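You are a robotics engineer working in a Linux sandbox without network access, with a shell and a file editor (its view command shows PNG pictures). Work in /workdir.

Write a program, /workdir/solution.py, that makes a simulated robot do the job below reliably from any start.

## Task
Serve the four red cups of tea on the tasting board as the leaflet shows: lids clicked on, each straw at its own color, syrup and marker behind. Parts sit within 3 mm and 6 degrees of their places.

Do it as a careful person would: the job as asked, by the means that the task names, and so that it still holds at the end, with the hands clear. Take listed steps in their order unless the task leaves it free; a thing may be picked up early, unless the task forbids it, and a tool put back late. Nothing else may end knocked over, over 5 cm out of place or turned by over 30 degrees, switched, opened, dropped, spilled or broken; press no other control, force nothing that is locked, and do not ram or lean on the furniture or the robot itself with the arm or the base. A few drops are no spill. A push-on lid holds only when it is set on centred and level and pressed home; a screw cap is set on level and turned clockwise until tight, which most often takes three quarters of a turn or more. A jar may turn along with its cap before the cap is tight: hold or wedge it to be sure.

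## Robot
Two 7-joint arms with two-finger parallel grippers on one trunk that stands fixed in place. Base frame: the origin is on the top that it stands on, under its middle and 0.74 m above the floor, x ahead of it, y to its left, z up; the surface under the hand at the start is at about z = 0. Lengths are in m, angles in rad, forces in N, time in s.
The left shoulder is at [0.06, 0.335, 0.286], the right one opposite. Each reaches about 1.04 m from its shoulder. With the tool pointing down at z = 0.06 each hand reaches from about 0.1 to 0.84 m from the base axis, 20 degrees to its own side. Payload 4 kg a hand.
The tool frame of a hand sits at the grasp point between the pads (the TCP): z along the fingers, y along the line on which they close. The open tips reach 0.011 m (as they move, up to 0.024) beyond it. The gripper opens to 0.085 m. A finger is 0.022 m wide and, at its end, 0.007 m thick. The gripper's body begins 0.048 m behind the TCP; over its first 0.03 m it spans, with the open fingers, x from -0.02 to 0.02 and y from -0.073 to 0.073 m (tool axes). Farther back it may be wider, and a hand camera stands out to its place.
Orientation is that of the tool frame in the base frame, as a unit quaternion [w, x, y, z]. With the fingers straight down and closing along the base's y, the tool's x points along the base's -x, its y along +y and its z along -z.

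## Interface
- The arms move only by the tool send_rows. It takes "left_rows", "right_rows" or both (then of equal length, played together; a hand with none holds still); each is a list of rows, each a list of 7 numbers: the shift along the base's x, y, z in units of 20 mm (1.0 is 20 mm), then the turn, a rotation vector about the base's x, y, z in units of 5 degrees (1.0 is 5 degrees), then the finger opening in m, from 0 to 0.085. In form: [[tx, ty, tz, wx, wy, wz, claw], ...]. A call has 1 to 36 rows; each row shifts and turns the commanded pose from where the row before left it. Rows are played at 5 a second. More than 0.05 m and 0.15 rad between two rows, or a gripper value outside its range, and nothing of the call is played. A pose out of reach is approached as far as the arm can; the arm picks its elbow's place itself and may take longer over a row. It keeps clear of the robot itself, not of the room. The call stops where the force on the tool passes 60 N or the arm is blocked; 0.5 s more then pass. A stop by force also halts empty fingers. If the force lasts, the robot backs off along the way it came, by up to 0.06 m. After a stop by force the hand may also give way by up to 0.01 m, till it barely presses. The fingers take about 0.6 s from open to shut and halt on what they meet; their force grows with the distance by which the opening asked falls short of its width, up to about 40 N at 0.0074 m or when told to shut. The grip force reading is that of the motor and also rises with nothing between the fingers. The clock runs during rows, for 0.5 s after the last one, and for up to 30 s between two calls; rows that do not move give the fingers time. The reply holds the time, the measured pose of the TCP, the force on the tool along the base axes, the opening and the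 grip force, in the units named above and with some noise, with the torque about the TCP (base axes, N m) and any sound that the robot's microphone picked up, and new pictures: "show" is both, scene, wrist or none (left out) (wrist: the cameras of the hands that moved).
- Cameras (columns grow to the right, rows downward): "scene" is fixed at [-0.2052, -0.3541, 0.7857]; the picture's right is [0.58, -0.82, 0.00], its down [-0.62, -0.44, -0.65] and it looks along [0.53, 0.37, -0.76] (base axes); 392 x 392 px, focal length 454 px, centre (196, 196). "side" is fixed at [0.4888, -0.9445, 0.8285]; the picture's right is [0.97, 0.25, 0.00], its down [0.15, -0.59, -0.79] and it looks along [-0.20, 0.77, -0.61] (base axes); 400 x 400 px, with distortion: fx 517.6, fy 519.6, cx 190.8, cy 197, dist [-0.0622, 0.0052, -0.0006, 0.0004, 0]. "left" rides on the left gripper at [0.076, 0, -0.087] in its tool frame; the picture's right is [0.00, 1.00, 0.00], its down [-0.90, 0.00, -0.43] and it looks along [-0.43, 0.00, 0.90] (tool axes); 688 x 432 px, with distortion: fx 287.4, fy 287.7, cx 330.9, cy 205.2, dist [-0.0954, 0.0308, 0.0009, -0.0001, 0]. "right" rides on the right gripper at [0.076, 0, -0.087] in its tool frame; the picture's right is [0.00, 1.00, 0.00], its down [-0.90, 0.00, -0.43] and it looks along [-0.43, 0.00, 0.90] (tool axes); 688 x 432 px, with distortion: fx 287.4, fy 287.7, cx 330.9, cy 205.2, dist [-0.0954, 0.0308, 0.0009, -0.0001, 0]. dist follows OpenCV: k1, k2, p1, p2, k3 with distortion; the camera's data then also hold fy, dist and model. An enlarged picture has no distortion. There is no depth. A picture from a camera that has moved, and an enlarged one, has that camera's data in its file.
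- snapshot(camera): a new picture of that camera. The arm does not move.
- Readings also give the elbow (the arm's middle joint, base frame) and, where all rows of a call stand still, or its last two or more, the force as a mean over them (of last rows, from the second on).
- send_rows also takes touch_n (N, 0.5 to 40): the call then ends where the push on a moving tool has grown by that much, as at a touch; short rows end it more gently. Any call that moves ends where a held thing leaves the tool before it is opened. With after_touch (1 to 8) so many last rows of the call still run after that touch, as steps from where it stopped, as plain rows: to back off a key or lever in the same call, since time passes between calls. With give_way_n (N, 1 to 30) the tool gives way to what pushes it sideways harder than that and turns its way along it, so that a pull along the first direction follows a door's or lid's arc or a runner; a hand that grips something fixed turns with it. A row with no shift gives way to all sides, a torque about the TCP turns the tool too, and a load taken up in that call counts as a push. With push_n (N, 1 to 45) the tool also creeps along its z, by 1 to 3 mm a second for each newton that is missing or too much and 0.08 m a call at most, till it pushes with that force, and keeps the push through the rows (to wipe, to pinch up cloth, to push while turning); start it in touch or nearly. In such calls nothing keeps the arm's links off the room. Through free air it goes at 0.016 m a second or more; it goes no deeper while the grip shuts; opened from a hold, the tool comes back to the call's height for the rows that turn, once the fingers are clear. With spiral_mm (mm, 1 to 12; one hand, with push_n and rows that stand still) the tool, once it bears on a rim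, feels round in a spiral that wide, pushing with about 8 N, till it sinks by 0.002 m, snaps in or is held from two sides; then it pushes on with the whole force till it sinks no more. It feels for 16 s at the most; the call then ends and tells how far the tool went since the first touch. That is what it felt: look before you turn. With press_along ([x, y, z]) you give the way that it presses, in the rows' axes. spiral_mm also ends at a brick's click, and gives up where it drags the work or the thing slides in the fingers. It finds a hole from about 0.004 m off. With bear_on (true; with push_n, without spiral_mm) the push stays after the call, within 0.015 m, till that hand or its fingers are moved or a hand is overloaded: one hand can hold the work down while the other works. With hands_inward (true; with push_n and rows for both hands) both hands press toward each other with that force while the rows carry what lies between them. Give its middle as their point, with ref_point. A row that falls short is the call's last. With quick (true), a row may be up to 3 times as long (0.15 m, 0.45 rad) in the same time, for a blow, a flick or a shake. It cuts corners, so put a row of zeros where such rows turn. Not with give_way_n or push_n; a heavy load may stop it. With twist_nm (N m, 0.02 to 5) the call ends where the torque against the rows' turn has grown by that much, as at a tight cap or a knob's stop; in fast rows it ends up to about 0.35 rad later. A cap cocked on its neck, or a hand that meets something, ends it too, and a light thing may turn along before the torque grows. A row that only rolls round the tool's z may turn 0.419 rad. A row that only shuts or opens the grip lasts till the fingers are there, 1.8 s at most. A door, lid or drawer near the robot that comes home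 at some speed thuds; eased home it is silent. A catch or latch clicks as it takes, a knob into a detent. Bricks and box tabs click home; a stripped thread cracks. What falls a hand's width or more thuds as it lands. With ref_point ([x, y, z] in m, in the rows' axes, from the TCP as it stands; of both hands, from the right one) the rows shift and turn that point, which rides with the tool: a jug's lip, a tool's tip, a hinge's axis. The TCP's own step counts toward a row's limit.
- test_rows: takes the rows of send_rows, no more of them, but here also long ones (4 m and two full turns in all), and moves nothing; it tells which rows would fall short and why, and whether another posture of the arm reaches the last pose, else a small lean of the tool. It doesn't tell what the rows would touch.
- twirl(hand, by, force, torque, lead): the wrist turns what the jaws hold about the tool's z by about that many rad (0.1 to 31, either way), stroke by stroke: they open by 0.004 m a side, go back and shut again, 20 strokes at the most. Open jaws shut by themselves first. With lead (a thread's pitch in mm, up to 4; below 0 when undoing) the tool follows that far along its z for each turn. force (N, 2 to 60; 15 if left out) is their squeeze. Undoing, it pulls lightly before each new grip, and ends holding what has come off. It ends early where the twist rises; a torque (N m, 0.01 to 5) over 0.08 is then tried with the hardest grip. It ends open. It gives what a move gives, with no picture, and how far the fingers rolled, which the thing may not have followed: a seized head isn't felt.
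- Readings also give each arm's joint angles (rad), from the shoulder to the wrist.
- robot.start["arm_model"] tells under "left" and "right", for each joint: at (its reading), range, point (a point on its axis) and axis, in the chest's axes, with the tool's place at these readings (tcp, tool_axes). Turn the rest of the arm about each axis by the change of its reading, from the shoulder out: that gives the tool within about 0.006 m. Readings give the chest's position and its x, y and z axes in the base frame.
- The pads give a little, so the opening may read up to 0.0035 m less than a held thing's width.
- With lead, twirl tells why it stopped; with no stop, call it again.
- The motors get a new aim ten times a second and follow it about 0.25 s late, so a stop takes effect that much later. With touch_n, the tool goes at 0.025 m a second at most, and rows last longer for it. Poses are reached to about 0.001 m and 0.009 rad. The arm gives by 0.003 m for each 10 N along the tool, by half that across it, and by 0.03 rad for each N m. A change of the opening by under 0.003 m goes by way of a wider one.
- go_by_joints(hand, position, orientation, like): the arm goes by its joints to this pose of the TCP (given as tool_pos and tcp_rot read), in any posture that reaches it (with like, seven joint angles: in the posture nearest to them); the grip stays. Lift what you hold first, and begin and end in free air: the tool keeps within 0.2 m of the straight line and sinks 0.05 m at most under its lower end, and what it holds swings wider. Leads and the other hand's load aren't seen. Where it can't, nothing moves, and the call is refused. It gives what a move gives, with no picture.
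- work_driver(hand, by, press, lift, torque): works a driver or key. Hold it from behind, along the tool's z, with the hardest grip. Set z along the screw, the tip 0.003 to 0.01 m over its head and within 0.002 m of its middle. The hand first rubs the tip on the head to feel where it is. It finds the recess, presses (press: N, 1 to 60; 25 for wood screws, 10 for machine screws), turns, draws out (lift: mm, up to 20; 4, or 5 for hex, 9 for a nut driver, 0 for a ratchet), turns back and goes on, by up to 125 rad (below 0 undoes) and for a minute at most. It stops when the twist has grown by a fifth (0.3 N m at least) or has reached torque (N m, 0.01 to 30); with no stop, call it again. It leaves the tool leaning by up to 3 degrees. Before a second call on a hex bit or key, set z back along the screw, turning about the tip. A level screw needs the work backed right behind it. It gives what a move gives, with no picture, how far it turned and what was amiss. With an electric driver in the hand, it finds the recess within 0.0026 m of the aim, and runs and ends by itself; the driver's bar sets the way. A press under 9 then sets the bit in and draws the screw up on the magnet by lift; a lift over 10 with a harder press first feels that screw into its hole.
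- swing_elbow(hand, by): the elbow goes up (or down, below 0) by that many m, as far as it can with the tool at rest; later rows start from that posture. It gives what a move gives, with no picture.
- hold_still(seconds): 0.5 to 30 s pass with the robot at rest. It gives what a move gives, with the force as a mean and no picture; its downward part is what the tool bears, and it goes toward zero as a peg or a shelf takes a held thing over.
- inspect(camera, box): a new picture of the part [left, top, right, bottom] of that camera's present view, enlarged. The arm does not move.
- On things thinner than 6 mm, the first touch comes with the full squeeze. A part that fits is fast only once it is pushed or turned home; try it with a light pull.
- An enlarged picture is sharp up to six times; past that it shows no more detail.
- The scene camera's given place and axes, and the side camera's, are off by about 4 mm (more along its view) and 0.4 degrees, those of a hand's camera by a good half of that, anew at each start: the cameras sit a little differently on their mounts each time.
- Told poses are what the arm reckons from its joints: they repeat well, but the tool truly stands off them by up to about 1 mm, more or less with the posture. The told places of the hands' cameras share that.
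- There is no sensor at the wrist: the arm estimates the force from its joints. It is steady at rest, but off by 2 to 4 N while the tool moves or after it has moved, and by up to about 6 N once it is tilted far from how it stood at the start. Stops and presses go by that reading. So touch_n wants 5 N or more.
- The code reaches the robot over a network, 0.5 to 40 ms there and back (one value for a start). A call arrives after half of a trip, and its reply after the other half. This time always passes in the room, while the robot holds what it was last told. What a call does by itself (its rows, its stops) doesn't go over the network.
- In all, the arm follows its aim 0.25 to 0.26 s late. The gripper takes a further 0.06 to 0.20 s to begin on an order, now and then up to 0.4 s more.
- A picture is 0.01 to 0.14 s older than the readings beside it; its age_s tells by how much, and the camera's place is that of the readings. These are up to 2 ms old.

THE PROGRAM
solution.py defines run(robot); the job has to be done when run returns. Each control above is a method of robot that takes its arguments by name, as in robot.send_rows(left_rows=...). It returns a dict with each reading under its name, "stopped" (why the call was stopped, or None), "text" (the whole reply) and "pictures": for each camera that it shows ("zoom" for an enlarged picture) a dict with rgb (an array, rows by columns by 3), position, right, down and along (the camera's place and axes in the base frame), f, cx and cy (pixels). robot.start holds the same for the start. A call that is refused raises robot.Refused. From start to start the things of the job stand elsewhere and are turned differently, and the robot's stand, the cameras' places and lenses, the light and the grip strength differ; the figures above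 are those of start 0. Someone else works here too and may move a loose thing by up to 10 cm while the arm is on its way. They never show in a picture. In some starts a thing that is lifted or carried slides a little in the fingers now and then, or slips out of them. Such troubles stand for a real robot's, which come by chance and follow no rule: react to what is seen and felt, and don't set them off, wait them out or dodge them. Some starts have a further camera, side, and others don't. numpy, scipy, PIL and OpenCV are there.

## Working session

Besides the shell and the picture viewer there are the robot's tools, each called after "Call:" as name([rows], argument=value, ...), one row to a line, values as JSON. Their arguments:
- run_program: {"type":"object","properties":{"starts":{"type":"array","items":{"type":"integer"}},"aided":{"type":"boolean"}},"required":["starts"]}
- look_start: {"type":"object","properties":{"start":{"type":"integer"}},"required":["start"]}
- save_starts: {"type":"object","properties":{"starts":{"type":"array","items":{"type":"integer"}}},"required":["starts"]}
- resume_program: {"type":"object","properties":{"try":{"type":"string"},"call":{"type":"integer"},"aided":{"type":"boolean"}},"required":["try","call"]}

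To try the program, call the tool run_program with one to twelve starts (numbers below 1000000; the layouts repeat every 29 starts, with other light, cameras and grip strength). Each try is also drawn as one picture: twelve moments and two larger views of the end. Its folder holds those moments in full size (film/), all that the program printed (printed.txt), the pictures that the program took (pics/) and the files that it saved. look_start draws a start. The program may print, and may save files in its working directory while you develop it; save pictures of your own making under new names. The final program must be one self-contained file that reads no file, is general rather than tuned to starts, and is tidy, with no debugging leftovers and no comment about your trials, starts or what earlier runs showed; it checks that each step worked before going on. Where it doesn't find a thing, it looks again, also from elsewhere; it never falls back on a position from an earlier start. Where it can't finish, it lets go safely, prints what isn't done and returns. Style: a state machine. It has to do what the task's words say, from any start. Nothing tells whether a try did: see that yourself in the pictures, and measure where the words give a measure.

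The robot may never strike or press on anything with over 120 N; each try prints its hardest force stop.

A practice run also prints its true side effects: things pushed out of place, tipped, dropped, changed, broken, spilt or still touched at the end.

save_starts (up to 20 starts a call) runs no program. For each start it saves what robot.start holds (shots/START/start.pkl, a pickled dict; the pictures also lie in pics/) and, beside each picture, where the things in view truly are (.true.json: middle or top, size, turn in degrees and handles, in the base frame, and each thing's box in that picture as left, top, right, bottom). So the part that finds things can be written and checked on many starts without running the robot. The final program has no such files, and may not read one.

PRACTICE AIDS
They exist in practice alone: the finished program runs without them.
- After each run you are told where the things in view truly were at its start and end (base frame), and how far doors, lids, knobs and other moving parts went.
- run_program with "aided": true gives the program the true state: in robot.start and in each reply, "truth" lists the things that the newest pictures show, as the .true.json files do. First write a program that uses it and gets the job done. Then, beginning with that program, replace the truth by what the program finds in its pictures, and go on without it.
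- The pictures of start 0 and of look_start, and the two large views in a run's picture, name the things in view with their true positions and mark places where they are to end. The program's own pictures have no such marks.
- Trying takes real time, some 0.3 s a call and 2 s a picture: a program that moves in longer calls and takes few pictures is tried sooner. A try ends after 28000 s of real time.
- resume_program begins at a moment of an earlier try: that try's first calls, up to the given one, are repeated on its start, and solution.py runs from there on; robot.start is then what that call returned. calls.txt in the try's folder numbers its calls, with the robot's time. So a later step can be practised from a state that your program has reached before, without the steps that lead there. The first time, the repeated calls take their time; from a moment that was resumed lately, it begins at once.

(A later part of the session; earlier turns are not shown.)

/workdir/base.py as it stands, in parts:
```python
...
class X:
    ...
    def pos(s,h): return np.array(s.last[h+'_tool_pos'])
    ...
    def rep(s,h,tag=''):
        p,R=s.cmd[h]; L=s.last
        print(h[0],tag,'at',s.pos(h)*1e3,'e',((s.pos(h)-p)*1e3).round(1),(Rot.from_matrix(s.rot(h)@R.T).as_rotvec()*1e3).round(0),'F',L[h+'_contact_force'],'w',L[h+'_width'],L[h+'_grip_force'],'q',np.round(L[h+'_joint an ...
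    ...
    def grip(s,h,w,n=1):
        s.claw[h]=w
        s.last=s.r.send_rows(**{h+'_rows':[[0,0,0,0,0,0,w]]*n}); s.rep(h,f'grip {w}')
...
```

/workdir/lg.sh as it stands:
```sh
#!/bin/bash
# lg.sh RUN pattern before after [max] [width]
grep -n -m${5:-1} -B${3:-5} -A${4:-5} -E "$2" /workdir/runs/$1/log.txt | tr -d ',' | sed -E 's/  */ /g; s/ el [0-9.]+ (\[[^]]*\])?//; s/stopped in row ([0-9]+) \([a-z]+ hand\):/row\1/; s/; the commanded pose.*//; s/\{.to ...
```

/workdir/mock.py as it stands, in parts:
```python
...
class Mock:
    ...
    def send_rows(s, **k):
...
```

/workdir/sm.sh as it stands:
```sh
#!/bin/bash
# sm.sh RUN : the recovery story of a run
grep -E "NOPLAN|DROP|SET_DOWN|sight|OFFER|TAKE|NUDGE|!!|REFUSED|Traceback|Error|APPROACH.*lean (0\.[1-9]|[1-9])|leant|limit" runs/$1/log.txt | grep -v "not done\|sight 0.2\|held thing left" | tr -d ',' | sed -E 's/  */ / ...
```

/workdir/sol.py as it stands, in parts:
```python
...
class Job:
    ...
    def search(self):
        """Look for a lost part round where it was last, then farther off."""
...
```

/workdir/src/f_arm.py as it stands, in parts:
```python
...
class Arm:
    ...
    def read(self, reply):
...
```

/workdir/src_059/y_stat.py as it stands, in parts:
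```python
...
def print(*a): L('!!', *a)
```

Call:
run_program(starts=[135,101,108,96,84,129,114,86,87,120,142,143])

```text
start 135: the program ran to its end; ended at 563 s after 416 calls; force stops 0; side effects: none; picture: runs/072_start135/film.png
truly, at the start (base frame, m): tasting board middle [0.218, -0.001, 0.016], turned -105.0 degrees; sample cup middle [0.385, 0.218, 0.049], turned -90.0 degrees; reusable straw middle [0.395, -0.18, 0.055], turned -90.0 degrees; sample cup middle [0.385, 0.143, 0.049], turned -90.0 degrees; reusable straw middle [0.395, -0.108, 0.055], turned -90.0 degrees; sample cup middle [0.385, 0.068, 0.049], turned -90.0 degrees; reusable straw middle [0.395, -0.216, 0.055], turned -90.0 degrees; sample cup middle [0.385, -0.007, 0.049], turned -90.0 degrees; reusable straw middle [0.395, -0.144, 0.055], turned -90.0 degrees; syrup bottle middle [0.448, -0.235, 0.038], turned 177.0 degrees; order marker middle [0.395, -0.252, 0.057], turned -90.0 degrees; cup lid middle [0.159, -0.219, 0.007], turned -111.0 degrees; cup lid middle [0.183, 0.226, 0.007], turned -75.0 degrees; cup lid middle [0.29, -0.235, 0.007], turned -102.0 degrees; cup lid middle [0.268, 0.21, 0.007], turned -91.0 degrees; leaflet middle [0.579, 0.005, 0.133], turned -90.0 degrees
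truly, at the end (base frame, m): tasting board middle [0.218, -0.001, 0.016], turned -105.0 degrees; sample cup middle [0.222, 0.114, 0.043], turned 151.0 degrees; reusable straw middle [0.223, 0.114, 0.071], turned 165.0 degrees; sample cup middle [0.204, 0.044, 0.043], turned -109.0 degrees; reusable straw middle [0.204, 0.044, 0.071], turned -90.0 degrees; sample cup middle [0.185, -0.031, 0.043], turned -151.0 degrees; reusable straw middle [0.185, -0.031, 0.071], turned 165.0 degrees; sample cup middle [0.165, -0.103, 0.043], turned -46.0 degrees; reusable straw middle [0.165, -0.103, 0.071], turned 180.0 degrees; syrup bottle middle [0.279, 0.061, 0.052], turned -33.0 degrees; order marker middle [0.24, -0.084, 0.06], turned 90.0 degrees; cup lid middle [0.165, -0.103, 0.068], turned 174.0 degrees; cup lid middle [0.204, 0.044, 0.068], turned -75.0 degrees; cup lid middle [0.185, -0.031, 0.068], turned -58.0 degrees; cup lid middle [0.222, 0.114, 0.068], turned -68.0 degrees; thumb knob middle [0.235, 0.581, 0.123], turned -90.0 degrees
searches 0
calls 416 views 97 clock 563.3 cpu 49 setbacks 0

start 101: the program ran to its end; ended at 561 s after 400 calls; force stops 0; side effects: none; picture: runs/072_start101/film.png
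truly, at the start (base frame, m): tasting board middle [0.178, 0.012, 0.016], turned -86.0 degrees; sample cup middle [0.335, 0.217, 0.049], turned -90.0 degrees; reusable straw middle [0.345, -0.18, 0.055], turned -90.0 degrees; sample cup middle [0.335, 0.142, 0.049], turned -90.0 degrees; reusable straw middle [0.345, -0.108, 0.055], turned -90.0 degrees; sample cup middle [0.335, 0.067, 0.049], turned -90.0 degrees; reusable straw middle [0.345, -0.216, 0.055], turned -90.0 degrees; sample cup middle [0.336, -0.008, 0.049], turned -90.0 degrees; reusable straw middle [0.345, -0.144, 0.055], turned -90.0 degrees; syrup bottle middle [0.401, -0.243, 0.038], turned 14.0 degrees; order marker middle [0.345, -0.252, 0.057], turned -90.0 degrees; cup lid middle [0.159, -0.263, 0.007], turned -96.0 degrees; cup lid middle [0.154, 0.241, 0.007], turned 15.0 degrees; cup lid middle [0.249, -0.221, 0.007], turned -107.0 degrees; cup lid middle [0.251, 0.266, 0.007], turned -115.0 degrees; leaflet middle [0.485, 0.046, 0.133], turned -88.0 degrees
truly, at the end (base frame, m): tasting board middle [0.178, 0.012, 0.016], turned -86.0 degrees; sample cup middle [0.146, 0.124, 0.043], turned 26.0 degrees; reusable straw middle [0.145, 0.124, 0.071], turned 0.0 degrees; sample cup middle [0.148, 0.048, 0.043], turned -28.0 degrees; reusable straw middle [0.148, 0.049, 0.071], turned 0.0 degrees; sample cup middle [0.155, -0.026, 0.043], turned -17.0 degrees; reusable straw middle [0.155, -0.026, 0.071], turned 0.0 degrees; sample cup middle [0.16, -0.103, 0.043], turned -154.0 degrees; reusable straw middle [0.159, -0.103, 0.071], turned 30.0 degrees; syrup bottle middle [0.215, 0.09, 0.052], turned 29.0 degrees; order marker middle [0.224, -0.061, 0.06], turned 90.0 degrees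; cup lid middle [0.16, -0.103, 0.068], turned -37.0 degrees; cup lid middle [0.155, -0.026, 0.068], turned 32.0 degrees; cup lid middle [0.148, 0.048, 0.068], turned -44.0 degrees; cup lid middle [0.146, 0.124, 0.068], turned -129.0 degrees; bearing bridge middle [0.185, 0.525, 0.112], turned -90.0 degrees
searches 0
calls 400 views 97 clock 560.8 cpu 53 setbacks 0

start 108: the program ran to its end; ended at 729 s after 495 calls; force stops 0; side effects: none; picture: runs/072_start108/film.png
truly, at the start (base frame, m): tasting board middle [0.289, -0.038, 0.016], turned -96.0 degrees; sample cup middle [0.435, 0.168, 0.049], turned -90.0 degrees; reusable straw middle [0.445, -0.23, 0.055], turned -90.0 degrees; sample cup middle [0.435, 0.093, 0.049], turned -90.0 degrees; reusable straw middle [0.445, -0.158, 0.055], turned -90.0 degrees; sample cup middle [0.435, 0.018, 0.049], turned -90.0 degrees; reusable straw middle [0.445, -0.266, 0.055], turned -90.0 degrees; sample cup middle [0.435, -0.057, 0.049], turned -90.0 degrees; reusable straw middle [0.445, -0.194, 0.055], turned -90.0 degrees; syrup bottle middle [0.179, -0.242, 0.038], turned 6.0 degrees; order marker middle [0.445, -0.302, 0.057], turned -90.0 degrees; cup lid middle [0.252, -0.245, 0.007], turned -91.0 degrees; cup lid middle [0.158, 0.207, 0.007], turned 131.0 degrees; cup lid middle [0.343, -0.251, 0.007], turned -114.0 degrees; cup lid middle [0.308, 0.193, 0.007], turned -166.0 degrees; leaflet middle [0.598, -0.028, 0.133], turned -92.0 degrees
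truly, at the end (base frame, m): tasting board middle [0.289, -0.038, 0.016], turned -96.0 degrees; sample cup middle [0.276, 0.078, 0.043], turned -57.0 degrees; reusable straw middle [0.276, 0.077, 0.071], turned 0.0 degrees; sample cup middle [0.269, 0.001, 0.043], turned -154.0 degrees; reusable straw middle [0.268, 0.001, 0.071], turned 0.0 degrees; sample cup middle [0.261, -0.073, 0.043], turned -109.0 degrees; reusable straw middle [0.261, -0.073, 0.071], turned 0.0 degrees; sample cup middle [0.251, -0.149, 0.043], turned -45.0 degrees; reusable straw middle [0.251, -0.149, 0.071], turned 0.0 degrees; syrup bottle middle [0.34, 0.031, 0.052], turned -117.0 degrees; order marker middle [0.323, -0.118, 0.06], turned 99.0 degrees; cup lid middle [0.251, -0.149, 0.068], turned -90.0 degrees; cup lid middle [0.269, 0.001, 0.068], turned -32.0 degrees; cup lid middle [0.261, -0.073, 0.068], turned 173.0 degrees; cup lid middle [0.276, 0.078, 0.068], turned 12.0 degrees; muddler middle [0.31, -0.573, 0.053], turned -90.0 degrees
carry: the right arm stopped: stopped in row 20 (right hand): the held thing left the tool; the commanded pose is now the measured one
searches 2
calls 495 views 118 clock 729.2 cpu 77 setbacks 1

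start 96: the program ran to its end; ended at 620 s after 439 calls; force stops 0; side effects: none; picture: runs/072_start96/film.png
truly, at the start (base frame, m): tasting board middle [0.29, 0.008, 0.016], turned -93.0 degrees; sample cup middle [0.435, 0.218, 0.049], turned -90.0 degrees; reusable straw middle [0.445, -0.18, 0.055], turned -90.0 degrees; sample cup middle [0.435, 0.143, 0.049], turned -90.0 degrees; reusable straw middle [0.445, -0.108, 0.055], turned -90.0 degrees; sample cup middle [0.433, 0.068, 0.049], turned -86.0 degrees; reusable straw middle [0.445, -0.216, 0.055], turned -90.0 degrees; sample cup middle [0.435, -0.007, 0.049], turned -90.0 degrees; reusable straw middle [0.445, -0.144, 0.055], turned -90.0 degrees; syrup bottle middle [0.073, -0.139, 0.038], turned -47.0 degrees; order marker middle [0.445, -0.252, 0.057], turned -90.0 degrees; cup lid middle [0.195, -0.224, 0.007], turned 53.0 degrees; cup lid middle [0.14, 0.13, 0.007], turned -117.0 degrees; cup lid middle [0.375, -0.219, 0.007], turned -117.0 degrees; cup lid middle [0.206, 0.258, 0.007], turned -62.0 degrees; leaflet middle [0.582, -0.026, 0.133], turned -88.0 degrees
truly, at the end (base frame, m): tasting board middle [0.29, 0.008, 0.016], turned -93.0 degrees; sample cup middle [0.271, 0.123, 0.043], turned -58.0 degrees; reusable straw middle [0.271, 0.122, 0.071], turned -165.0 degrees; sample cup middle [0.267, 0.047, 0.043], turned -153.0 degrees; reusable straw middle [0.268, 0.047, 0.071], turned -90.0 degrees; sample cup middle [0.263, -0.027, 0.043], turned -100.0 degrees; reusable straw middle [0.263, -0.027, 0.071], turned 0.0 degrees; sample cup middle [0.26, -0.102, 0.043], turned -46.0 degrees; reusable straw middle [0.26, -0.102, 0.071], turned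 -180.0 degrees; syrup bottle middle [0.336, 0.081, 0.052], turned -47.0 degrees; order marker middle [0.327, -0.069, 0.06], turned 90.0 degrees; cup lid middle [0.26, -0.102, 0.068], turned -37.0 degrees; cup lid middle [0.267, 0.047, 0.068], turned 118.0 degrees; cup lid middle [0.263, -0.027, 0.068], turned 111.0 degrees; cup lid middle [0.271, 0.123, 0.068], turned 132.0 degrees; thumb knob middle [0.285, 0.581, 0.123], turned -90.0 degrees
searches 1
calls 439 views 106 clock 620.0 cpu 63 setbacks 0

start 84: the program ran to its end; ended at 591 s after 410 calls; force stops 0; side effects: none; picture: runs/072_start84/film.png
truly, at the start (base frame, m): tasting board middle [0.279, -0.043, 0.016], turned -89.0 degrees; sample cup middle [0.435, 0.168, 0.049], turned -90.0 degrees; reusable straw middle [0.445, -0.23, 0.055], turned -90.0 degrees; sample cup middle [0.435, 0.093, 0.049], turned -90.0 degrees; reusable straw middle [0.445, -0.158, 0.055], turned -90.0 degrees; sample cup middle [0.433, 0.018, 0.049], turned -88.0 degrees; reusable straw middle [0.445, -0.266, 0.055], turned -90.0 degrees; sample cup middle [0.435, -0.057, 0.049], turned -90.0 degrees; reusable straw middle [0.445, -0.194, 0.055], turned -90.0 degrees; syrup bottle middle [0.161, -0.25, 0.038], turned 156.0 degrees; order marker middle [0.445, -0.302, 0.057], turned -90.0 degrees; cup lid middle [0.243, -0.288, 0.007], turned -68.0 degrees; cup lid middle [0.232, 0.212, 0.007], turned -58.0 degrees; cup lid middle [0.344, -0.295, 0.007], turned 24.0 degrees; cup lid middle [0.353, 0.203, 0.007], turned -95.0 degrees; dropper bottle middle [0.31, -0.515, 0.038], turned -90.0 degrees
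truly, at the end (base frame, m): tasting board middle [0.279, -0.043, 0.016], turned -89.0 degrees; sample cup middle [0.25, 0.07, 0.043], turned -28.0 degrees; reusable straw middle [0.25, 0.07, 0.071], turned 17.0 degrees; sample cup middle [0.253, -0.006, 0.043], turned -93.0 degrees; reusable straw middle [0.253, -0.006, 0.071], turned -26.0 degrees; sample cup middle [0.255, -0.08, 0.043], turned -88.0 degrees; reusable straw middle [0.255, -0.081, 0.071], turned 0.0 degrees; sample cup middle [0.256, -0.157, 0.043], turned -153.0 degrees; reusable straw middle [0.256, -0.157, 0.071], turned 0.0 degrees; syrup bottle middle [0.319, 0.033, 0.052], turned 171.0 degrees; order marker middle [0.322, -0.117, 0.06], turned 105.0 degrees; cup lid middle [0.256, -0.157, 0.068], turned -68.0 degrees; cup lid middle [0.25, 0.07, 0.068], turned 137.0 degrees; cup lid middle [0.255, -0.08, 0.068], turned -18.0 degrees; cup lid middle [0.253, -0.006, 0.068], turned -138.0 degrees; muddler middle [0.31, -0.573, 0.053], turned -90.0 degrees
searches 0
calls 410 views 97 clock 591.2 cpu 52 setbacks 0

start 129: the program ran to its end; ended at 534 s after 407 calls; force stops 0; side effects: none; picture: runs/072_start129/film.png
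truly, at the start (base frame, m): tasting board middle [0.298, -0.006, 0.016], turned -85.0 degrees; sample cup middle [0.435, 0.217, 0.049], turned -90.0 degrees; reusable straw middle [0.445, -0.18, 0.055], turned -90.0 degrees; sample cup middle [0.435, 0.142, 0.049], turned -90.0 degrees; reusable straw middle [0.445, -0.108, 0.055], turned -90.0 degrees; sample cup middle [0.435, 0.067, 0.049], turned -90.0 degrees; reusable straw middle [0.445, -0.216, 0.055], turned -90.0 degrees; sample cup middle [0.435, -0.008, 0.049], turned -90.0 degrees; reusable straw middle [0.445, -0.144, 0.055], turned -90.0 degrees; syrup bottle middle [0.119, -0.112, 0.038], turned 86.0 degrees; order marker middle [0.445, -0.252, 0.057], turned -90.0 degrees; cup lid middle [0.168, -0.186, 0.007], turned -98.0 degrees; cup lid middle [0.129, 0.223, 0.007], turned -125.0 degrees; cup lid middle [0.342, -0.236, 0.007], turned -97.0 degrees; cup lid middle [0.28, 0.256, 0.007], turned -42.0 degrees; thumb knob middle [0.285, 0.469, 0.123], turned -90.0 degrees
truly, at the end (base frame, m): tasting board middle [0.298, -0.006, 0.016], turned -85.0 degrees; sample cup middle [0.263, 0.105, 0.043], turned -44.0 degrees; reusable straw middle [0.263, 0.105, 0.071], turned 0.0 degrees; sample cup middle [0.269, 0.03, 0.043], turned -91.0 degrees; reusable straw middle [0.269, 0.03, 0.071], turned -90.0 degrees; sample cup middle [0.276, -0.047, 0.043], turned -94.0 degrees; reusable straw middle [0.276, -0.046, 0.071], turned 0.0 degrees; sample cup middle [0.283, -0.121, 0.043], turned -154.0 degrees; reusable straw middle [0.283, -0.121, 0.071], turned 0.0 degrees; syrup bottle middle [0.333, 0.072, 0.052], turned 86.0 degrees; order marker middle [0.346, -0.076, 0.06], turned 90.0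 degrees; cup lid middle [0.276, -0.047, 0.068], turned -113.0 degrees; cup lid middle [0.269, 0.03, 0.068], turned -140.0 degrees; cup lid middle [0.283, -0.121, 0.068], turned -82.0 degrees; cup lid middle [0.263, 0.105, 0.068], turned -42.0 degrees; bearing bridge middle [0.285, 0.525, 0.112], turned -90.0 degrees
searches 0
calls 407 views 97 clock 534.0 cpu 48 setbacks 0

start 114: the program ran to its end; ended at 554 s after 399 calls; force stops 0; side effects: none; picture: runs/072_start114/film.png
truly, at the start (base frame, m): tasting board middle [0.265, 0.006, 0.016], turned -87.0 degrees; sample cup middle [0.385, 0.218, 0.049], turned -90.0 degrees; reusable straw middle [0.395, -0.18, 0.055], turned -90.0 degrees; sample cup middle [0.385, 0.143, 0.049], turned -90.0 degrees; reusable straw middle [0.395, -0.108, 0.055], turned -90.0 degrees; sample cup middle [0.385, 0.068, 0.049], turned -90.0 degrees; reusable straw middle [0.395, -0.216, 0.055], turned -90.0 degrees; sample cup middle [0.385, -0.007, 0.049], turned -90.0 degrees; reusable straw middle [0.395, -0.144, 0.055], turned -90.0 degrees; syrup bottle middle [0.121, -0.082, 0.038], turned -124.0 degrees; order marker middle [0.395, -0.252, 0.057], turned -90.0 degrees; cup lid middle [0.117, -0.193, 0.007], turned -98.0 degrees; cup lid middle [0.099, 0.184, 0.007], turned -87.0 degrees; cup lid middle [0.299, -0.229, 0.007], turned -87.0 degrees; cup lid middle [0.275, 0.237, 0.007], turned -105.0 degrees; leaflet middle [0.549, 0.037, 0.133], turned -95.0 degrees
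truly, at the end (base frame, m): tasting board middle [0.265, 0.006, 0.016], turned -87.0 degrees; sample cup middle [0.233, 0.118, 0.043], turned 149.0 degrees; reusable straw middle [0.232, 0.118, 0.071], turned 0.0 degrees; sample cup middle [0.237, 0.044, 0.043], turned -79.0 degrees; reusable straw middle [0.236, 0.044, 0.071], turned -90.0 degrees; sample cup middle [0.242, -0.034, 0.043], turned -94.0 degrees; reusable straw middle [0.242, -0.034, 0.071], turned 0.0 degrees; sample cup middle [0.247, -0.109, 0.043], turned -154.0 degrees; reusable straw middle [0.247, -0.109, 0.071], turned 15.0 degrees; syrup bottle middle [0.303, 0.084, 0.052], turned 146.0 degrees; order marker middle [0.311, -0.067, 0.06], turned 90.0 degrees; cup lid middle [0.242, -0.034, 0.068], turned -38.0 degrees; cup lid middle [0.237, 0.044, 0.068], turned 153.0 degrees; cup lid middle [0.247, -0.109, 0.068], turned -87.0 degrees; cup lid middle [0.233, 0.118, 0.068], turned -90.0 degrees; thumb knob middle [0.235, 0.581, 0.123], turned -90.0 degrees
searches 0
calls 399 views 97 clock 553.8 cpu 48 setbacks 0

start 86: the program ran to its end; ended at 581 s after 422 calls; force stops 0; side effects: none; picture: runs/072_start86/film.png
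truly, at the start (base frame, m): tasting board middle [0.246, 0.017, 0.016], turned -82.0 degrees; sample cup middle [0.385, 0.218, 0.049], turned -90.0 degrees; reusable straw middle [0.395, -0.18, 0.055], turned -90.0 degrees; sample cup middle [0.385, 0.143, 0.049], turned -90.0 degrees; reusable straw middle [0.395, -0.108, 0.055], turned -90.0 degrees; sample cup middle [0.385, 0.068, 0.049], turned -90.0 degrees; reusable straw middle [0.395, -0.216, 0.055], turned -90.0 degrees; sample cup middle [0.385, -0.007, 0.049], turned -90.0 degrees; reusable straw middle [0.395, -0.144, 0.055], turned -90.0 degrees; syrup bottle middle [0.328, -0.341, 0.038], turned -46.0 degrees; order marker middle [0.395, -0.252, 0.057], turned -90.0 degrees; cup lid middle [0.071, -0.137, 0.007], turned -107.0 degrees; cup lid middle [0.198, 0.239, 0.007], turned -9.0 degrees; cup lid middle [0.287, -0.258, 0.007], turned -76.0 degrees; cup lid middle [0.28, 0.25, 0.007], turned -91.0 degrees; leaflet middle [0.552, -0.091, 0.133], turned -89.0 degrees
truly, at the end (base frame, m): tasting board middle [0.246, 0.017, 0.016], turned -82.0 degrees; sample cup middle [0.204, 0.124, 0.043], turned 151.0 degrees; reusable straw middle [0.203, 0.125, 0.071], turned 0.0 degrees; sample cup middle [0.215, 0.051, 0.043], turned -96.0 degrees; reusable straw middle [0.215, 0.051, 0.071], turned -90.0 degrees; sample cup middle [0.226, -0.024, 0.043], turned -93.0 degrees; reusable straw middle [0.226, -0.024, 0.071], turned 0.0 degrees; sample cup middle [0.236, -0.099, 0.043], turned -154.0 degrees; reusable straw middle [0.236, -0.1, 0.071], turned 15.0 degrees; syrup bottle middle [0.277, 0.098, 0.052], turned 0.0 degrees; order marker middle [0.298, -0.051, 0.06], turned 90.0 degrees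; cup lid middle [0.226, -0.024, 0.068], turned -43.0 degrees; cup lid middle [0.204, 0.124, 0.068], turned -171.0 degrees; cup lid middle [0.236, -0.099, 0.068], turned -94.0 degrees; cup lid middle [0.215, 0.051, 0.068], turned -156.0 degrees; cracked roller middle [0.216, 0.525, 0.077], turned -90.0 degrees
searches 0
calls 422 views 97 clock 581.5 cpu 48 setbacks 0

start 87: the program ran to its end; ended at 581 s after 408 calls; force stops 0; side effects: none; picture: runs/072_start87/film.png
truly, at the start (base frame, m): tasting board middle [0.223, 0.005, 0.016], turned -89.0 degrees; sample cup middle [0.385, 0.218, 0.049], turned -90.0 degrees; reusable straw middle [0.395, -0.18, 0.055], turned -90.0 degrees; sample cup middle [0.385, 0.143, 0.049], turned -90.0 degrees; reusable straw middle [0.395, -0.108, 0.055], turned -90.0 degrees; sample cup middle [0.385, 0.068, 0.049], turned -90.0 degrees; reusable straw middle [0.395, -0.216, 0.055], turned -90.0 degrees; sample cup middle [0.385, -0.007, 0.049], turned -90.0 degrees; reusable straw middle [0.395, -0.144, 0.055], turned -90.0 degrees; syrup bottle middle [0.239, -0.292, 0.038], turned -80.0 degrees; order marker middle [0.395, -0.252, 0.057], turned -90.0 degrees; cup lid middle [0.138, -0.202, 0.007], turned -91.0 degrees; cup lid middle [0.057, 0.195, 0.007], turned -95.0 degrees; cup lid middle [0.336, -0.244, 0.007], turned -79.0 degrees; cup lid middle [0.217, 0.244, 0.007], turned -62.0 degrees; leaflet middle [0.558, 0.052, 0.133], turned -95.0 degrees
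truly, at the end (base frame, m): tasting board middle [0.224, 0.005, 0.016], turned -89.0 degrees; sample cup middle [0.197, 0.118, 0.043], turned 150.0 degrees; reusable straw middle [0.196, 0.118, 0.071], turned 165.0 degrees; sample cup middle [0.198, 0.043, 0.043], turned -94.0 degrees; reusable straw middle [0.199, 0.043, 0.071], turned -90.0 degrees; sample cup middle [0.198, -0.034, 0.043], turned -155.0 degrees; reusable straw middle [0.197, -0.034, 0.071], turned 0.0 degrees; sample cup middle [0.2, -0.108, 0.043], turned -29.0 degrees; reusable straw middle [0.2, -0.108, 0.071], turned 180.0 degrees; syrup bottle middle [0.265, 0.08, 0.052], turned -125.0 degrees; order marker middle [0.266, -0.07, 0.06], turned 90.0 degrees; cup lid middle [0.198, -0.034, 0.068], turned -151.0 degrees; cup lid middle [0.198, 0.043, 0.068], turned 99.0 degrees; cup lid middle [0.2, -0.108, 0.068], turned 163.0 degrees; cup lid middle [0.197, 0.118, 0.068], turned 133.0 degrees; muddler middle [0.26, -0.523, 0.053], turned -90.0 degrees
searches 0
calls 408 views 97 clock 581.2 cpu 46 setbacks 0

start 120: the program ran to its end; ended at 533 s after 386 calls; force stops 0; side effects: none; picture: runs/072_start120/film.png
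truly, at the start (base frame, m): tasting board middle [0.237, 0.003, 0.016], turned -92.0 degrees; sample cup middle [0.385, 0.218, 0.049], turned -90.0 degrees; reusable straw middle [0.395, -0.18, 0.055], turned -90.0 degrees; sample cup middle [0.385, 0.143, 0.049], turned -90.0 degrees; reusable straw middle [0.395, -0.108, 0.055], turned -90.0 degrees; sample cup middle [0.385, 0.068, 0.049], turned -90.0 degrees; reusable straw middle [0.395, -0.216, 0.055], turned -90.0 degrees; sample cup middle [0.385, -0.007, 0.049], turned -90.0 degrees; reusable straw middle [0.395, -0.144, 0.055], turned -90.0 degrees; syrup bottle middle [0.358, -0.186, 0.038], turned -104.0 degrees; order marker middle [0.395, -0.252, 0.057], turned -90.0 degrees; cup lid middle [0.143, -0.236, 0.007], turned -122.0 degrees; cup lid middle [0.108, 0.096, 0.007], turned -60.0 degrees; cup lid middle [0.281, -0.248, 0.007], turned -77.0 degrees; cup lid middle [0.183, 0.248, 0.007], turned -101.0 degrees; leaflet middle [0.551, 0.091, 0.133], turned -97.0 degrees
truly, at the end (base frame, m): tasting board middle [0.237, 0.003, 0.016], turned -92.0 degrees; sample cup middle [0.214, 0.118, 0.043], turned 149.0 degrees; reusable straw middle [0.214, 0.119, 0.071], turned 165.0 degrees; sample cup middle [0.213, 0.043, 0.043], turned -94.0 degrees; reusable straw middle [0.212, 0.043, 0.071], turned -90.0 degrees; sample cup middle [0.211, -0.034, 0.043], turned -153.0 degrees; reusable straw middle [0.211, -0.033, 0.071], turned 0.0 degrees; sample cup middle [0.208, -0.108, 0.043], turned -29.0 degrees; reusable straw middle [0.208, -0.107, 0.071], turned -180.0 degrees; syrup bottle middle [0.282, 0.077, 0.052], turned 1.0 degrees; order marker middle [0.276, -0.073, 0.06], turned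 90.0 degrees; cup lid middle [0.208, -0.108, 0.068], turned -63.0 degrees; cup lid middle [0.213, 0.043, 0.068], turned -137.0 degrees; cup lid middle [0.211, -0.034, 0.068], turned -17.0 degrees; cup lid middle [0.214, 0.118, 0.068], turned 108.0 degrees; thumb knob middle [0.235, 0.581, 0.123], turned -90.0 degrees
searches 0
calls 386 views 97 clock 533.4 cpu 49 setbacks 0

start 142: the program ran to its end; ended at 640 s after 459 calls; force stops 0; side effects: none; picture: runs/072_start142/film.png
truly, at the start (base frame, m): tasting board middle [0.279, -0.043, 0.016], turned -89.0 degrees; sample cup middle [0.435, 0.167, 0.049], turned -90.0 degrees; reusable straw middle [0.445, -0.23, 0.055], turned -90.0 degrees; sample cup middle [0.435, 0.092, 0.049], turned -90.0 degrees; reusable straw middle [0.445, -0.158, 0.055], turned -90.0 degrees; sample cup middle [0.433, 0.018, 0.049], turned -88.0 degrees; reusable straw middle [0.445, -0.266, 0.055], turned -90.0 degrees; sample cup middle [0.435, -0.058, 0.049], turned -90.0 degrees; reusable straw middle [0.445, -0.194, 0.055], turned -90.0 degrees; syrup bottle middle [0.161, -0.25, 0.038], turned 156.0 degrees; order marker middle [0.445, -0.302, 0.057], turned -90.0 degrees; cup lid middle [0.243, -0.289, 0.007], turned -68.0 degrees; cup lid middle [0.232, 0.212, 0.007], turned -58.0 degrees; cup lid middle [0.344, -0.295, 0.007], turned 24.0 degrees; cup lid middle [0.353, 0.202, 0.007], turned -95.0 degrees; leaflet middle [0.628, -0.048, 0.133], turned -91.0 degrees
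truly, at the end (base frame, m): tasting board middle [0.279, -0.043, 0.016], turned -89.0 degrees; sample cup middle [0.251, 0.069, 0.043], turned -46.0 degrees; reusable straw middle [0.251, 0.069, 0.071], turned 0.0 degrees; sample cup middle [0.253, -0.006, 0.043], turned -92.0 degrees; sample cup middle [0.255, -0.082, 0.043], turned -147.0 degrees; reusable straw middle [0.255, -0.082, 0.071], turned 1.0 degrees; reusable straw middle [0.257, -0.156, 0.071], turned -180.0 degrees; syrup bottle middle [0.319, 0.033, 0.052], turned 170.0 degrees; order marker middle [0.323, -0.117, 0.06], turned 104.0 degrees; cup lid middle [0.257, -0.156, 0.068], turned -8.0 degrees; cup lid middle [0.251, 0.069, 0.068], turned 164.0 degrees; cup lid middle [0.255, -0.082, 0.068], turned -17.0 degrees; cup lid middle [0.253, -0.006, 0.068], turned -137.0 degrees; thumb knob middle [0.285, 0.531, 0.123], turned -90.0 degrees; bearing bridge middle [0.285, 0.475, 0.112], turned -90.0 degrees; rotor disc middle [0.285, 0.475, 0.093], turned -90.0 degrees
searches 1
calls 459 views 106 clock 640.2 cpu 68 setbacks 0

start 143: the program ran to its end; ended at 625 s after 439 calls; force stops 0; side effects: none; picture: runs/072_start143/film.png
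truly, at the start (base frame, m): tasting board middle [0.265, 0.006, 0.016], turned -87.0 degrees; sample cup middle [0.385, 0.218, 0.049], turned -90.0 degrees; reusable straw middle [0.395, -0.18, 0.055], turned -90.0 degrees; sample cup middle [0.385, 0.143, 0.049], turned -90.0 degrees; reusable straw middle [0.395, -0.108, 0.055], turned -90.0 degrees; sample cup middle [0.385, 0.068, 0.049], turned -90.0 degrees; reusable straw middle [0.395, -0.216, 0.055], turned -90.0 degrees; sample cup middle [0.385, -0.007, 0.049], turned -90.0 degrees; reusable straw middle [0.395, -0.144, 0.055], turned -90.0 degrees; syrup bottle middle [0.121, -0.082, 0.038], turned -124.0 degrees; order marker middle [0.395, -0.252, 0.057], turned -90.0 degrees; cup lid middle [0.117, -0.193, 0.007], turned -98.0 degrees; cup lid middle [0.099, 0.184, 0.007], turned -87.0 degrees; cup lid middle [0.299, -0.229, 0.007], turned -87.0 degrees; cup lid middle [0.275, 0.237, 0.007], turned -105.0 degrees; leaflet middle [0.549, 0.037, 0.133], turned -95.0 degrees
truly, at the end (base frame, m): tasting board middle [0.265, 0.006, 0.016], turned -87.0 degrees; sample cup middle [0.233, 0.118, 0.043], turned 148.0 degrees; reusable straw middle [0.233, 0.118, 0.071], turned 0.0 degrees; sample cup middle [0.238, 0.043, 0.043], turned -91.0 degrees; reusable straw middle [0.238, 0.043, 0.071], turned -90.0 degrees; sample cup middle [0.243, -0.032, 0.043], turned -94.0 degrees; reusable straw middle [0.243, -0.032, 0.071], turned 0.0 degrees; sample cup middle [0.248, -0.108, 0.043], turned -151.0 degrees; reusable straw middle [0.248, -0.108, 0.071], turned 15.0 degrees; syrup bottle middle [0.303, 0.083, 0.052], turned 146.0 degrees; order marker middle [0.312, -0.066, 0.06], turned 90.0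 degrees; cup lid middle [0.243, -0.032, 0.068], turned -41.0 degrees; cup lid middle [0.238, 0.043, 0.068], turned 4.0 degrees; cup lid middle [0.248, -0.108, 0.068], turned -27.0 degrees; cup lid middle [0.233, 0.118, 0.068], turned -93.0 degrees; thumb knob middle [0.235, 0.581, 0.123], turned -90.0 degrees
searches 1
calls 439 views 106 clock 625.4 cpu 64 setbacks 0
```

```bash
cd /workdir && for r in runs/072_*; do echo "$r PRESS $(grep -c PRESS $r/log.txt) :" $(grep "heard: snap" $r/log.txt | sed -E 's/.*F \[[^,]*, [^,]*, ([^]]*)\] w ([0-9.]+) ([0-9.]+).*/F\1,g\3/'); done; ./lg.sh 072_start120 "snap" 4 7 1 130;  ./lg.sh 072_start101 "snap" 4 7 1 130; python3 fin.py runs/072_start142 runs/072_start108 runs/072_start143 2>&1 | tail -3; cat fin.py | head -30
```

```text
runs/072_start101 PRESS 0 : F24.5,g22.1 F-1.1,g12.8 F21.3,g22.4 F16.2,g22.6
runs/072_start108 PRESS 0 : F13.6,g20.4 F18.1,g20.3 F16.3,g20.6 F13.6,g20.6
runs/072_start114 PRESS 0 : F15.0,g27.0 F21.4,g26.5 F22.1,g25.9 F19.4,g26.7
runs/072_start120 PRESS 0 : F14.9,g31.4 F16.9,g31.3 F18.3,g28.4 F26.2,g34.9
runs/072_start129 PRESS 0 : F20.1,g28.0 F20.3,g28.2 F23.4,g28.3 F28.7,g28.5
runs/072_start135 PRESS 0 : F11.4,g17.1 F24.0,g19.6 F12.0,g18.8 F13.8,g19.3
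runs/072_start142 PRESS 0 : F20.5,g27.8 F13.4,g26.5 F16.9,g27.2 F12.6,g27.8
runs/072_start143 PRESS 0 : F21.3,g33.0 F18.8,g27.1 F20.7,g32.1 F18.2,g26.5
runs/072_start84 PRESS 0 : F19.9,g25.5 F13.3,g25.5 F14.6,g24.3 F16.0,g25.2
runs/072_start86 PRESS 0 : F14.8,g22.1 F13.3,g22.6 F12.8,g21.2 F13.4,g20.8
runs/072_start87 PRESS 0 : F24.7,g23.8 F20.5,g22.7 F25.8,g23.7 F14.9,g23.7
runs/072_start96 PRESS 0 : F22.1,g28.0 F15.6,g27.8 F14.2,g27.9 F18.8,g28.0
178- 189.4 #133 r 5r [214.9 117.2 95.9] F [-0.5 -0.3 0.0] w 0.0531 31.7T 
179- 190.3 #134 r 2r [214.0 116.4 95.8] F [-1.3 -2.4 -0.9] w 0.0531 31.7
180- 191.2 #135 r 2r [214.3 116.7 96.0] F [0.2 -1.7 -0.8] w 0.0531 30.7
181- 193.1 #136 r 7r [214.6 117.6 85.1] F [2.4 -1.0 -1.0] w 0.0531 31.4T row7 TOUCH
182: 194.1 #137 r 2r [215.4 119.2 82.3] F [0.9 -4.2 14.9] w 0.0531 31.4heard: snap
183- 195.0 #138 r 2r [215.5 119.0 82.3] F [1.1 -2.0 10.2] w 0.0531 31.3
184- 195.0 RELEASE
185- 195.9 #139 r 2r [215.2 119.0 82.4] F [1.8 0.4 4.2] w 0.0531 31.1
186- 197.2 #140 r 1r [215.1 118.9 82.5] F [1.4 0.4 -2.2] w 0.0664 0.1
187- 198.5 #141 r 4r [215.0 117.8 109.0] F [-1.6 0.7 -1.1] w 0.0664 0.1
188- 198.5 fit lid [38] 0.91 [216.2 119.1 61.3] d [0.7 1.6 -0.8] lean [-0.2 -0.3] 
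189- 198.5 CHOOSE
196- 220.7 #152 l 2r [150.1 49.7 95.7] F [0.5 -1.0 -1.2] w 0.0537 14.4
197- 221.6 #153 l 2r [150.2 49.6 95.8] F [0.3 -0.9 -1.2] w 0.0537 14.0
198- 223.4 #154 l 7r [150.4 49.2 85.7] F [0.8 -2.0 0.6] w 0.0537 14.4T row6 TOUCH
199- 224.6 #155 l 1r [150.4 49.2 85.8] F [1.0 -1.7 0.1] w 0.0537 22.2
200: 225.5 #156 l 2r [151.6 47.5 82.7] F [-0.1 0.6 24.5] w 0.0537 22.1heard: snap
201- 226.4 #157 l 2r [151.5 47.9 83.1] F [2.3 -2.1 7.2] w 0.0537 22.2
202- 226.4 RELEASE
203- 227.3 #158 l 2r [151.1 48.4 83.3] F [0.2 -2.0 2.7] w 0.0537 22.4
204- 228.2 #159 l 1r [150.1 49.4 82.0] F [-0.8 -1.3 -0.3] w 0.0669 0.0
205- 229.5 #160 l 4r [150.1 49.6 116.6] F [1.6 -1.0 -1.2] w 0.0669 0.1
206- 229.5 fit lid [38] 0.91 [147.7 48.1 62.0] d [-2.1 -0.3 -0.8] lean [0.1 0.2] 
207- 229.5 CHOOSE
    s.d=pickle.load(open(f'runs/{run}/dump.pkl','rb')); s.arms={k:fake(s.d['fix'][k],s.d['gains'][k]) for k in s.d['fix']}
                    ~~~~^^^^^^^^^^^^^^^^^^^^^^^^^^^^^
FileNotFoundError: [Errno 2] No such file or directory: 'runs/runs/072_start142/dump.pkl'
# fin.py RUN... : the review pictures of runs, cropped round the board
from off import *
import sys
ims=[];names=[]
for run in sys.argv[1:]:
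    D=Dump(run); ns=[i for i,v in enumerate(D.d['views']) if v['state']=='review'][-4:]
    seats=[f for f in D.fits if f[0]=='review']
    if not seats: print(run,'no review'); continue
    pts=np.array([f[3]+(0,0,z) for f in seats for z in (0.0,0.08)])
    best=None
    for n in ns[::-1]:
        v=D.view(n); p=v.lens.project(pts); sh=v.shows(pts).mean()
        sc=sh+0.0005*np.ptp(p,axis=0).max()+0.3*np.hypot(*(v.lens.origin-pts.mean(0))[:2])
        if best is None or sc>best[0]: best=(sc,v,p)
    _,v,p=best; c=(p.min(0)+p.max(0))/2; s=int(np.ptp(p,axis=0).max()*1.25)+30
    im=cv2.getRectSubPix(v.rgb.astype(np.uint8),(s,s),(float(c[0]),float(c[1])))
    ims.append(cv2.resize(im,(400,400),interpolation=cv2.INTER_CUBIC)); names.append(run)
sheet(ims,'a.png',4,1.0,names)
```

```bash
cd /workdir && python3 fin.py 072_start142 072_start108 072_start143 072_start101 2>&1 | tail -3; ./lg.sh 072_start101 "snap" 2 4 2 130 | tail -8; ./sm.sh 072_start142; ./sm.sh 072_start108
```

```text
--
231- 250.5 #177 l 5r [162.4 -95.8 99.6] F [0.6 -1.0 -1.5] w 0.0532 12.8T 
232- 251.4 #178 l 2r [162.6 -96.0 100.7] F [0.9 -1.8 -2.0] w 0.0532 13.0
233: 253.2 #179 l 7r [162.5 -96.5 88.0] F [0.5 -2.3 -1.1] w 0.0532 12.8T heard: snap | row7 TOUCH
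234- 254.1 #180 l 1r [162.6 -96.6 89.0] F [0.2 -1.5 -1.2] w 0.0532 22.7
235- 255.1 #181 l 2r [162.4 -96.8 85.4] F [-0.5 2.5 21.7] w 0.0537 22.8
236- 255.9 #182 l 2r [162.4 -96.9 85.5] F [0.2 0.9 7.2] w 0.0537 22.7
237- 255.9 RELEASE
 260.1 sight 0.05 lid [44 45 46 47] 0.61 [149.5 204.6 5.1] lean 1 
 305.0 sight 0.05 lid [51 52 53 54] 0.59 [195.2 16.3 6.6] lean 171 
 317.2 APPROACH the lid at yellow left cost 6.3 yaw 3.14 slant 3.01 h 0.009 [194.4 15.7 13.0] lean 2.98
 332.1 OFFER
 343.6 TAKE
 368.1 #248 REFUSED go_by_joints it found no way there; nothing moved
 434.0 sight 0.05 lid [68 69 70 71] 0.77 [235.7 193.9 6.0] lean 0 
```

View /workdir/a.png

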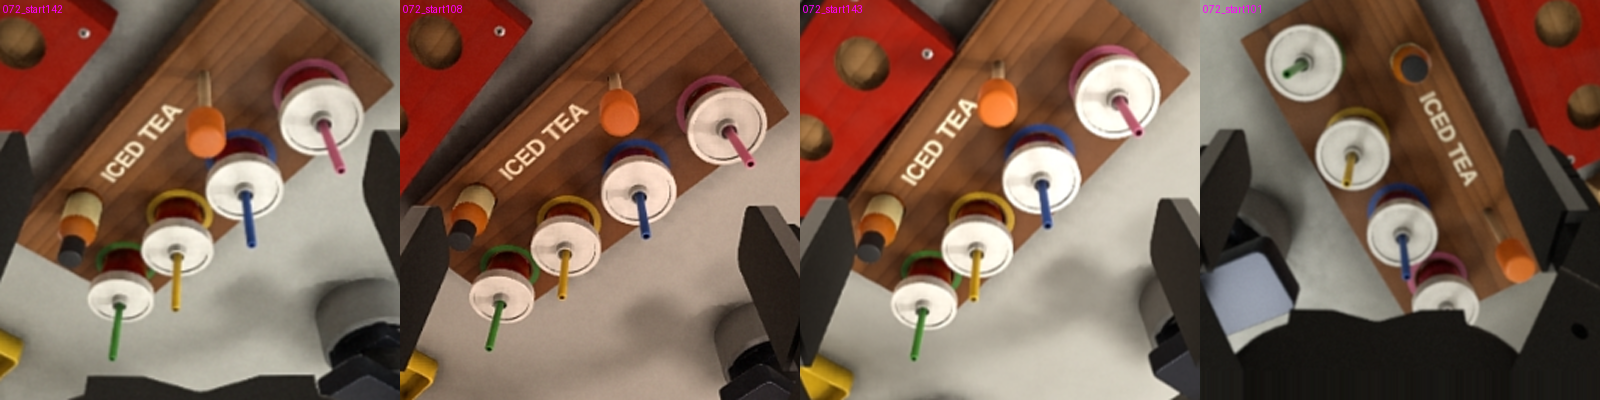

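```bash
cd /workdir && cat > place.py <<'EOF'
import numpy as np, sys
from scipy.optimize import least_squares
# name: board x y yaw, four cups (or their lids), bottle, marker  (mm)
def check(text):
    for line in text.strip().split('\n'):
        name, *v = line.split(); v = np.array(v, float)
        b, yaw, pts = v[:2], v[2], v[3:].reshape(-1, 2)
        model = np.array([(-25, 112.5), (-25, 37.5), (-25, -37.5), (-25, -112.5), (43, 75), (43, -75)])
        def place(p):
            a = np.radians(yaw + 90 + p[2]); R = np.array([[np.cos(a), -np.sin(a)], [np.sin(a), np.cos(a)]])
            return model @ R.T + b + p[:2]
        w = np.array([1, 1, 1, 1, 1.5, 2.5])[:, None]
        r = least_squares(lambda p: ((place(p) - pts) * w).ravel(), np.zeros(3), bounds=(-0.5, 0.5))
        d = pts - place(r.x)
        print(name, np.hypot(*d.T).round(1), d[:4].round(1).tolist())
if __name__ == '__main__': check(sys.stdin.read())
EOF
python3 place.py <<'EOF'
135 218 -1 -105 222 114 204 44 185 -31 165 -103 279 61 240 -84
101 178 12 -86 146 124 148 48 155 -26 160 -103 215 90 224 -61
108 289 -38 -96 276 78 269 1 261 -73 251 -149 340 31 323 -118
96 290 8 -93 271 123 267 47 263 -27 260 -102 336 81 327 -69
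84 279 -43 -89 250 70 253 -6 255 -80 256 -157 319 33 322 -117
129 298 -6 -85 263 105 269 30 276 -47 283 -121 333 72 346 -76
114 265 6 -87 233 118 237 44 242 -34 247 -109 303 84 311 -67
86 246 17 -82 204 124 215 51 226 -24 236 -99 277 98 298 -51
87 224 5 -89 197 118 198 43 198 -34 200 -108 265 80 266 -70
120 237 3 -92 214 118 213 43 211 -34 208 -108 282 77 276 -73
142 279 -43 -89 251 69 253 -6 255 -82 257 -156 319 33 323 -117
143 265 6 -87 233 118 238 43 243 -32 248 -108 303 83 312 -66
EOF
```

```text
135 [1.  1.9 1.1 0.3 0.2 0.2] [[-0.8, -0.6], [0.6, 1.8], [0.9, -0.7], [0.2, -0.2]]
101 [1.5 2.3 1.2 1.1 1.1 1.1] [[0.3, 1.4], [-2.3, 0.3], [0.2, 1.2], [0.6, -1.0]]
108 [2.  0.9 1.2 1.6 0.2 0.2] [[-0.7, 1.9], [0.7, -0.6], [1.2, -0.1], [-0.3, -1.5]]
96 [0.8 0.5 0.8 2.2 1.  0.9] [[-0.3, 0.7], [0.2, -0.4], [0.7, 0.4], [2.2, 0.3]]
84 [1.6 0.3 1.1 1.3 1.1 0.9] [[-1.4, 0.8], [0.2, -0.2], [0.8, 0.8], [0.4, -1.3]]
129 [0.7 0.5 1.9 1.3 1.2 1. ] [[0.1, 0.7], [-0.3, 0.4], [0.2, -1.9], [0.7, -1.1]]
114 [1.2 2.  1.2 1.9 0.9 0.6] [[-0.4, 1.1], [-0.5, 2.0], [0.4, -1.2], [1.4, -1.3]]
86 [1.3 0.6 0.4 1.3 0.8 0.6] [[-0.9, -0.9], [-0.5, 0.3], [-0.0, -0.4], [-0.6, -1.2]]
87 [1.1 1.  1.3 0.5 0.9 1.2] [[-0.5, 1.0], [-0.2, 1.0], [-0.8, -1.0], [0.5, -0.0]]
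120 [2.  1.1 1.3 0.6 0.3 0.7] [[-1.7, 1.2], [0.1, 1.1], [0.9, -1.0], [0.6, -0.0]]
142 [0.4 0.5 1.  0.7 0.6 0.4] [[0.3, 0.3], [0.4, 0.2], [0.6, -0.8], [0.7, 0.2]]
143 [0.9 0.8 1.1 1.5 0.8 0.3] [[-0.2, 0.9], [0.3, 0.8], [0.8, 0.6], [1.4, -0.5]]
```

```bash
cd /workdir && cat > t38.py <<'EOF'
import re, glob, numpy as np, sys
for pat in sys.argv[1:]:
    out=[]
    for f in sorted(glob.glob(f'runs/{pat}_*/log.txt')):
        L=open(f).read().split('\n')
        for i,l in enumerate(L):
            if 'heard: snap' in l:
                j=i
                while 'touch_n' not in L[j]: j-=1
                k=i
                while 'RELEASE' not in L[k] and 'PRESS' not in L[k] and k<i+20: k+=1
                if 'RELEASE' not in L[k]: continue
                m=k+1
                while ' 1r ' not in L[m]: m+=1
                P=lambda s: np.array(eval(re.search(r'\d+r (\[[^]]*\])',s).group(1)))
                j0=j-1
                n=m
                while 'fit lid' not in L[n]: n+=1
                d=np.array(eval(re.search(r' d (\[[^]]*\])',L[n]).group(1)))
                try: out.append(np.r_[np.hypot(*(P(L[j])-P(L[j0]))[:2]), np.hypot(*(P(L[m-1])-P(L[j0]))[:2]), np.hypot(*d[:2])])
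                except Exception as e: pass
    out=np.array(out); print(pat,len(out),'touch, release, seen: mean',out.mean(0).round(2),'90%',np.percentile(out,90,axis=0).round(2),'max',out.max(0).round(2))
EOF
python3 t38.py 053 054 072; grep -n "pocket\|RING\b" src/*.py | head
```

```text
053 47 touch, release, seen: mean [0.6  1.14 1.11] 90% [1.14 1.81 1.66] max [1.61 2.82 2.05]
054 47 touch, release, seen: mean [0.65 1.07 1.01] 90% [1.09 1.62 1.54] max [1.36 2.11 1.81]
072 48 touch, release, seen: mean [0.66 1.31 1.03] 90% [0.99 2.25 1.84] max [1.58 2.68 2.59]
src/d_kinds.py:9:RING = Shape((Circle(0.027, 0.0, inside=BLUER), Circle(0.0212, 0.0, inside=(1, -1, -1))))
src/d_kinds.py:12:BOARD = Shape((*(RING.circles[0]._replace(centre=spot) for spot in RING_SPOTS),
src/g_scene.py:424:            cup = Seat(f"the cup at {colour}", CUPS, index, hole=hole(RING, spot))
src/r_res.py:16:        cup = Seat('cup', CUPS, i, hole=hole(RING, sp)); lid = Seat('lid', LIDS, below=cup); sc.seats += [cup, lid, Seat('straw', STRAWS, c, below=lid)]
src/z_debug.py:40:_names = {CUP: 'cup', PINCHED_CUP: 'pcup', LID: 'lid', STRAW: 'straw', BOTTLE: 'bottle', MARKER: 'marker', BOARD: 'board', RING: 'ring', BIG_HOLE: 'big', SMALL_HOLE: 'small'}
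```

```bash
cd /workdir && cat > exp9.py <<'EOF'
def run(robot):
    x = X(robot)
    h = min(('left', 'right'), key=lambda h: x.pos(h)[2])
    def lids():
        r2 = robot.snapshot(camera='scene')
        r3 = robot.snapshot(camera=h)
        seen = set()
        for t in (r2.get('truth') or []) + (r3.get('truth') or []):
            if ('lid' in t['name'] or 'cup' in t['name']) and np.linalg.norm(np.array(t['centre'][:2]) - x.pos(h)[:2]) < 0.03 and t['name'] not in seen:
                seen.add(t['name'])
                print('   ', t['name'], t['centre'], t['tilt'], t['foot_top_z'], file=x.log)
    def rel(d):
        x.last = robot.send_rows(**{h + '_rows': [[*(np.array(d) / 0.02), 0, 0, 0, x.claw[h]], [0, 0, 0, 0, 0, 0, x.claw[h]]]})
        x.rep(h)
    lids()
    x.grip(h, 0.043)
    rel([0, 0, -0.012]); lids()
    for i in range(2): rel([0, 0, (x.last[h + '_contact_force'][2] - 1) / 3300])
    lids()
    for d in ((0, 0.004), (0, -0.008), (0.004, 0.004), (-0.008, 0)):
        rel([0, 0, 0.0015])
        rel([*d, 0]); lids()
        rel([0, 0, -0.0015])
        x.grip(h, 0.066); lids()
        x.grip(h, 0.043)
EOF
cat base.py exp9.py > solution.py
```

```text
(no output)
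```

Call:
resume_program(try="053_start108", call=211, aided=true)

```text
start 108: the program ran to its end; ended at 313 s after 46 calls; force stops 0; side effects: tea lid is still touched; picture: runs/073_start108/film.png
truly, at the start (base frame, m): tasting board middle [0.289, -0.038, 0.016], turned -96.0 degrees; sample cup middle [0.435, 0.168, 0.049], turned -90.0 degrees; reusable straw middle [0.445, -0.23, 0.055], turned -90.0 degrees; sample cup middle [0.435, 0.093, 0.049], turned -90.0 degrees; reusable straw middle [0.445, -0.158, 0.055], turned -90.0 degrees; sample cup middle [0.435, 0.018, 0.049], turned -90.0 degrees; reusable straw middle [0.445, -0.266, 0.055], turned -90.0 degrees; sample cup middle [0.435, -0.057, 0.049], turned -90.0 degrees; reusable straw middle [0.445, -0.194, 0.055], turned -90.0 degrees; syrup bottle middle [0.179, -0.242, 0.038], turned 6.0 degrees; order marker middle [0.445, -0.302, 0.057], turned -90.0 degrees; cup lid middle [0.252, -0.245, 0.007], turned -91.0 degrees; cup lid middle [0.158, 0.207, 0.007], turned 131.0 degrees; cup lid middle [0.343, -0.251, 0.007], turned -114.0 degrees; cup lid middle [0.308, 0.193, 0.007], turned -166.0 degrees; leaflet middle [0.598, -0.028, 0.133], turned -92.0 degrees
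truly, at the end (base frame, m): tasting board middle [0.288, -0.04, 0.016], turned -96.0 degrees; sample cup middle [0.273, 0.075, 0.043], turned -27.0 degrees; reusable straw middle [0.445, -0.23, 0.055], turned -90.0 degrees; sample cup middle [0.264, 0.0, 0.043], turned -157.0 degrees; reusable straw middle [0.445, -0.158, 0.055], turned -90.0 degrees; sample cup middle [0.259, -0.075, 0.043], turned -108.0 degrees; reusable straw middle [0.445, -0.266, 0.055], turned -90.0 degrees; sample cup middle [0.253, -0.15, 0.043], turned -44.0 degrees; reusable straw middle [0.445, -0.194, 0.055], turned -90.0 degrees; syrup bottle middle [0.179, -0.242, 0.038], turned 6.0 degrees; order marker middle [0.445, -0.302, 0.057], turned -90.0 degrees; cup lid middle [0.253, -0.15, 0.068], turned -75.0 degrees; cup lid middle [0.264, 0.0, 0.068], turned -23.0 degrees; cup lid middle [0.259, -0.075, 0.068], turned 127.0 degrees; cup lid middle [0.308, 0.193, 0.007], turned -166.0 degrees; thumb knob middle [0.285, 0.531, 0.123], turned -90.0 degrees
```

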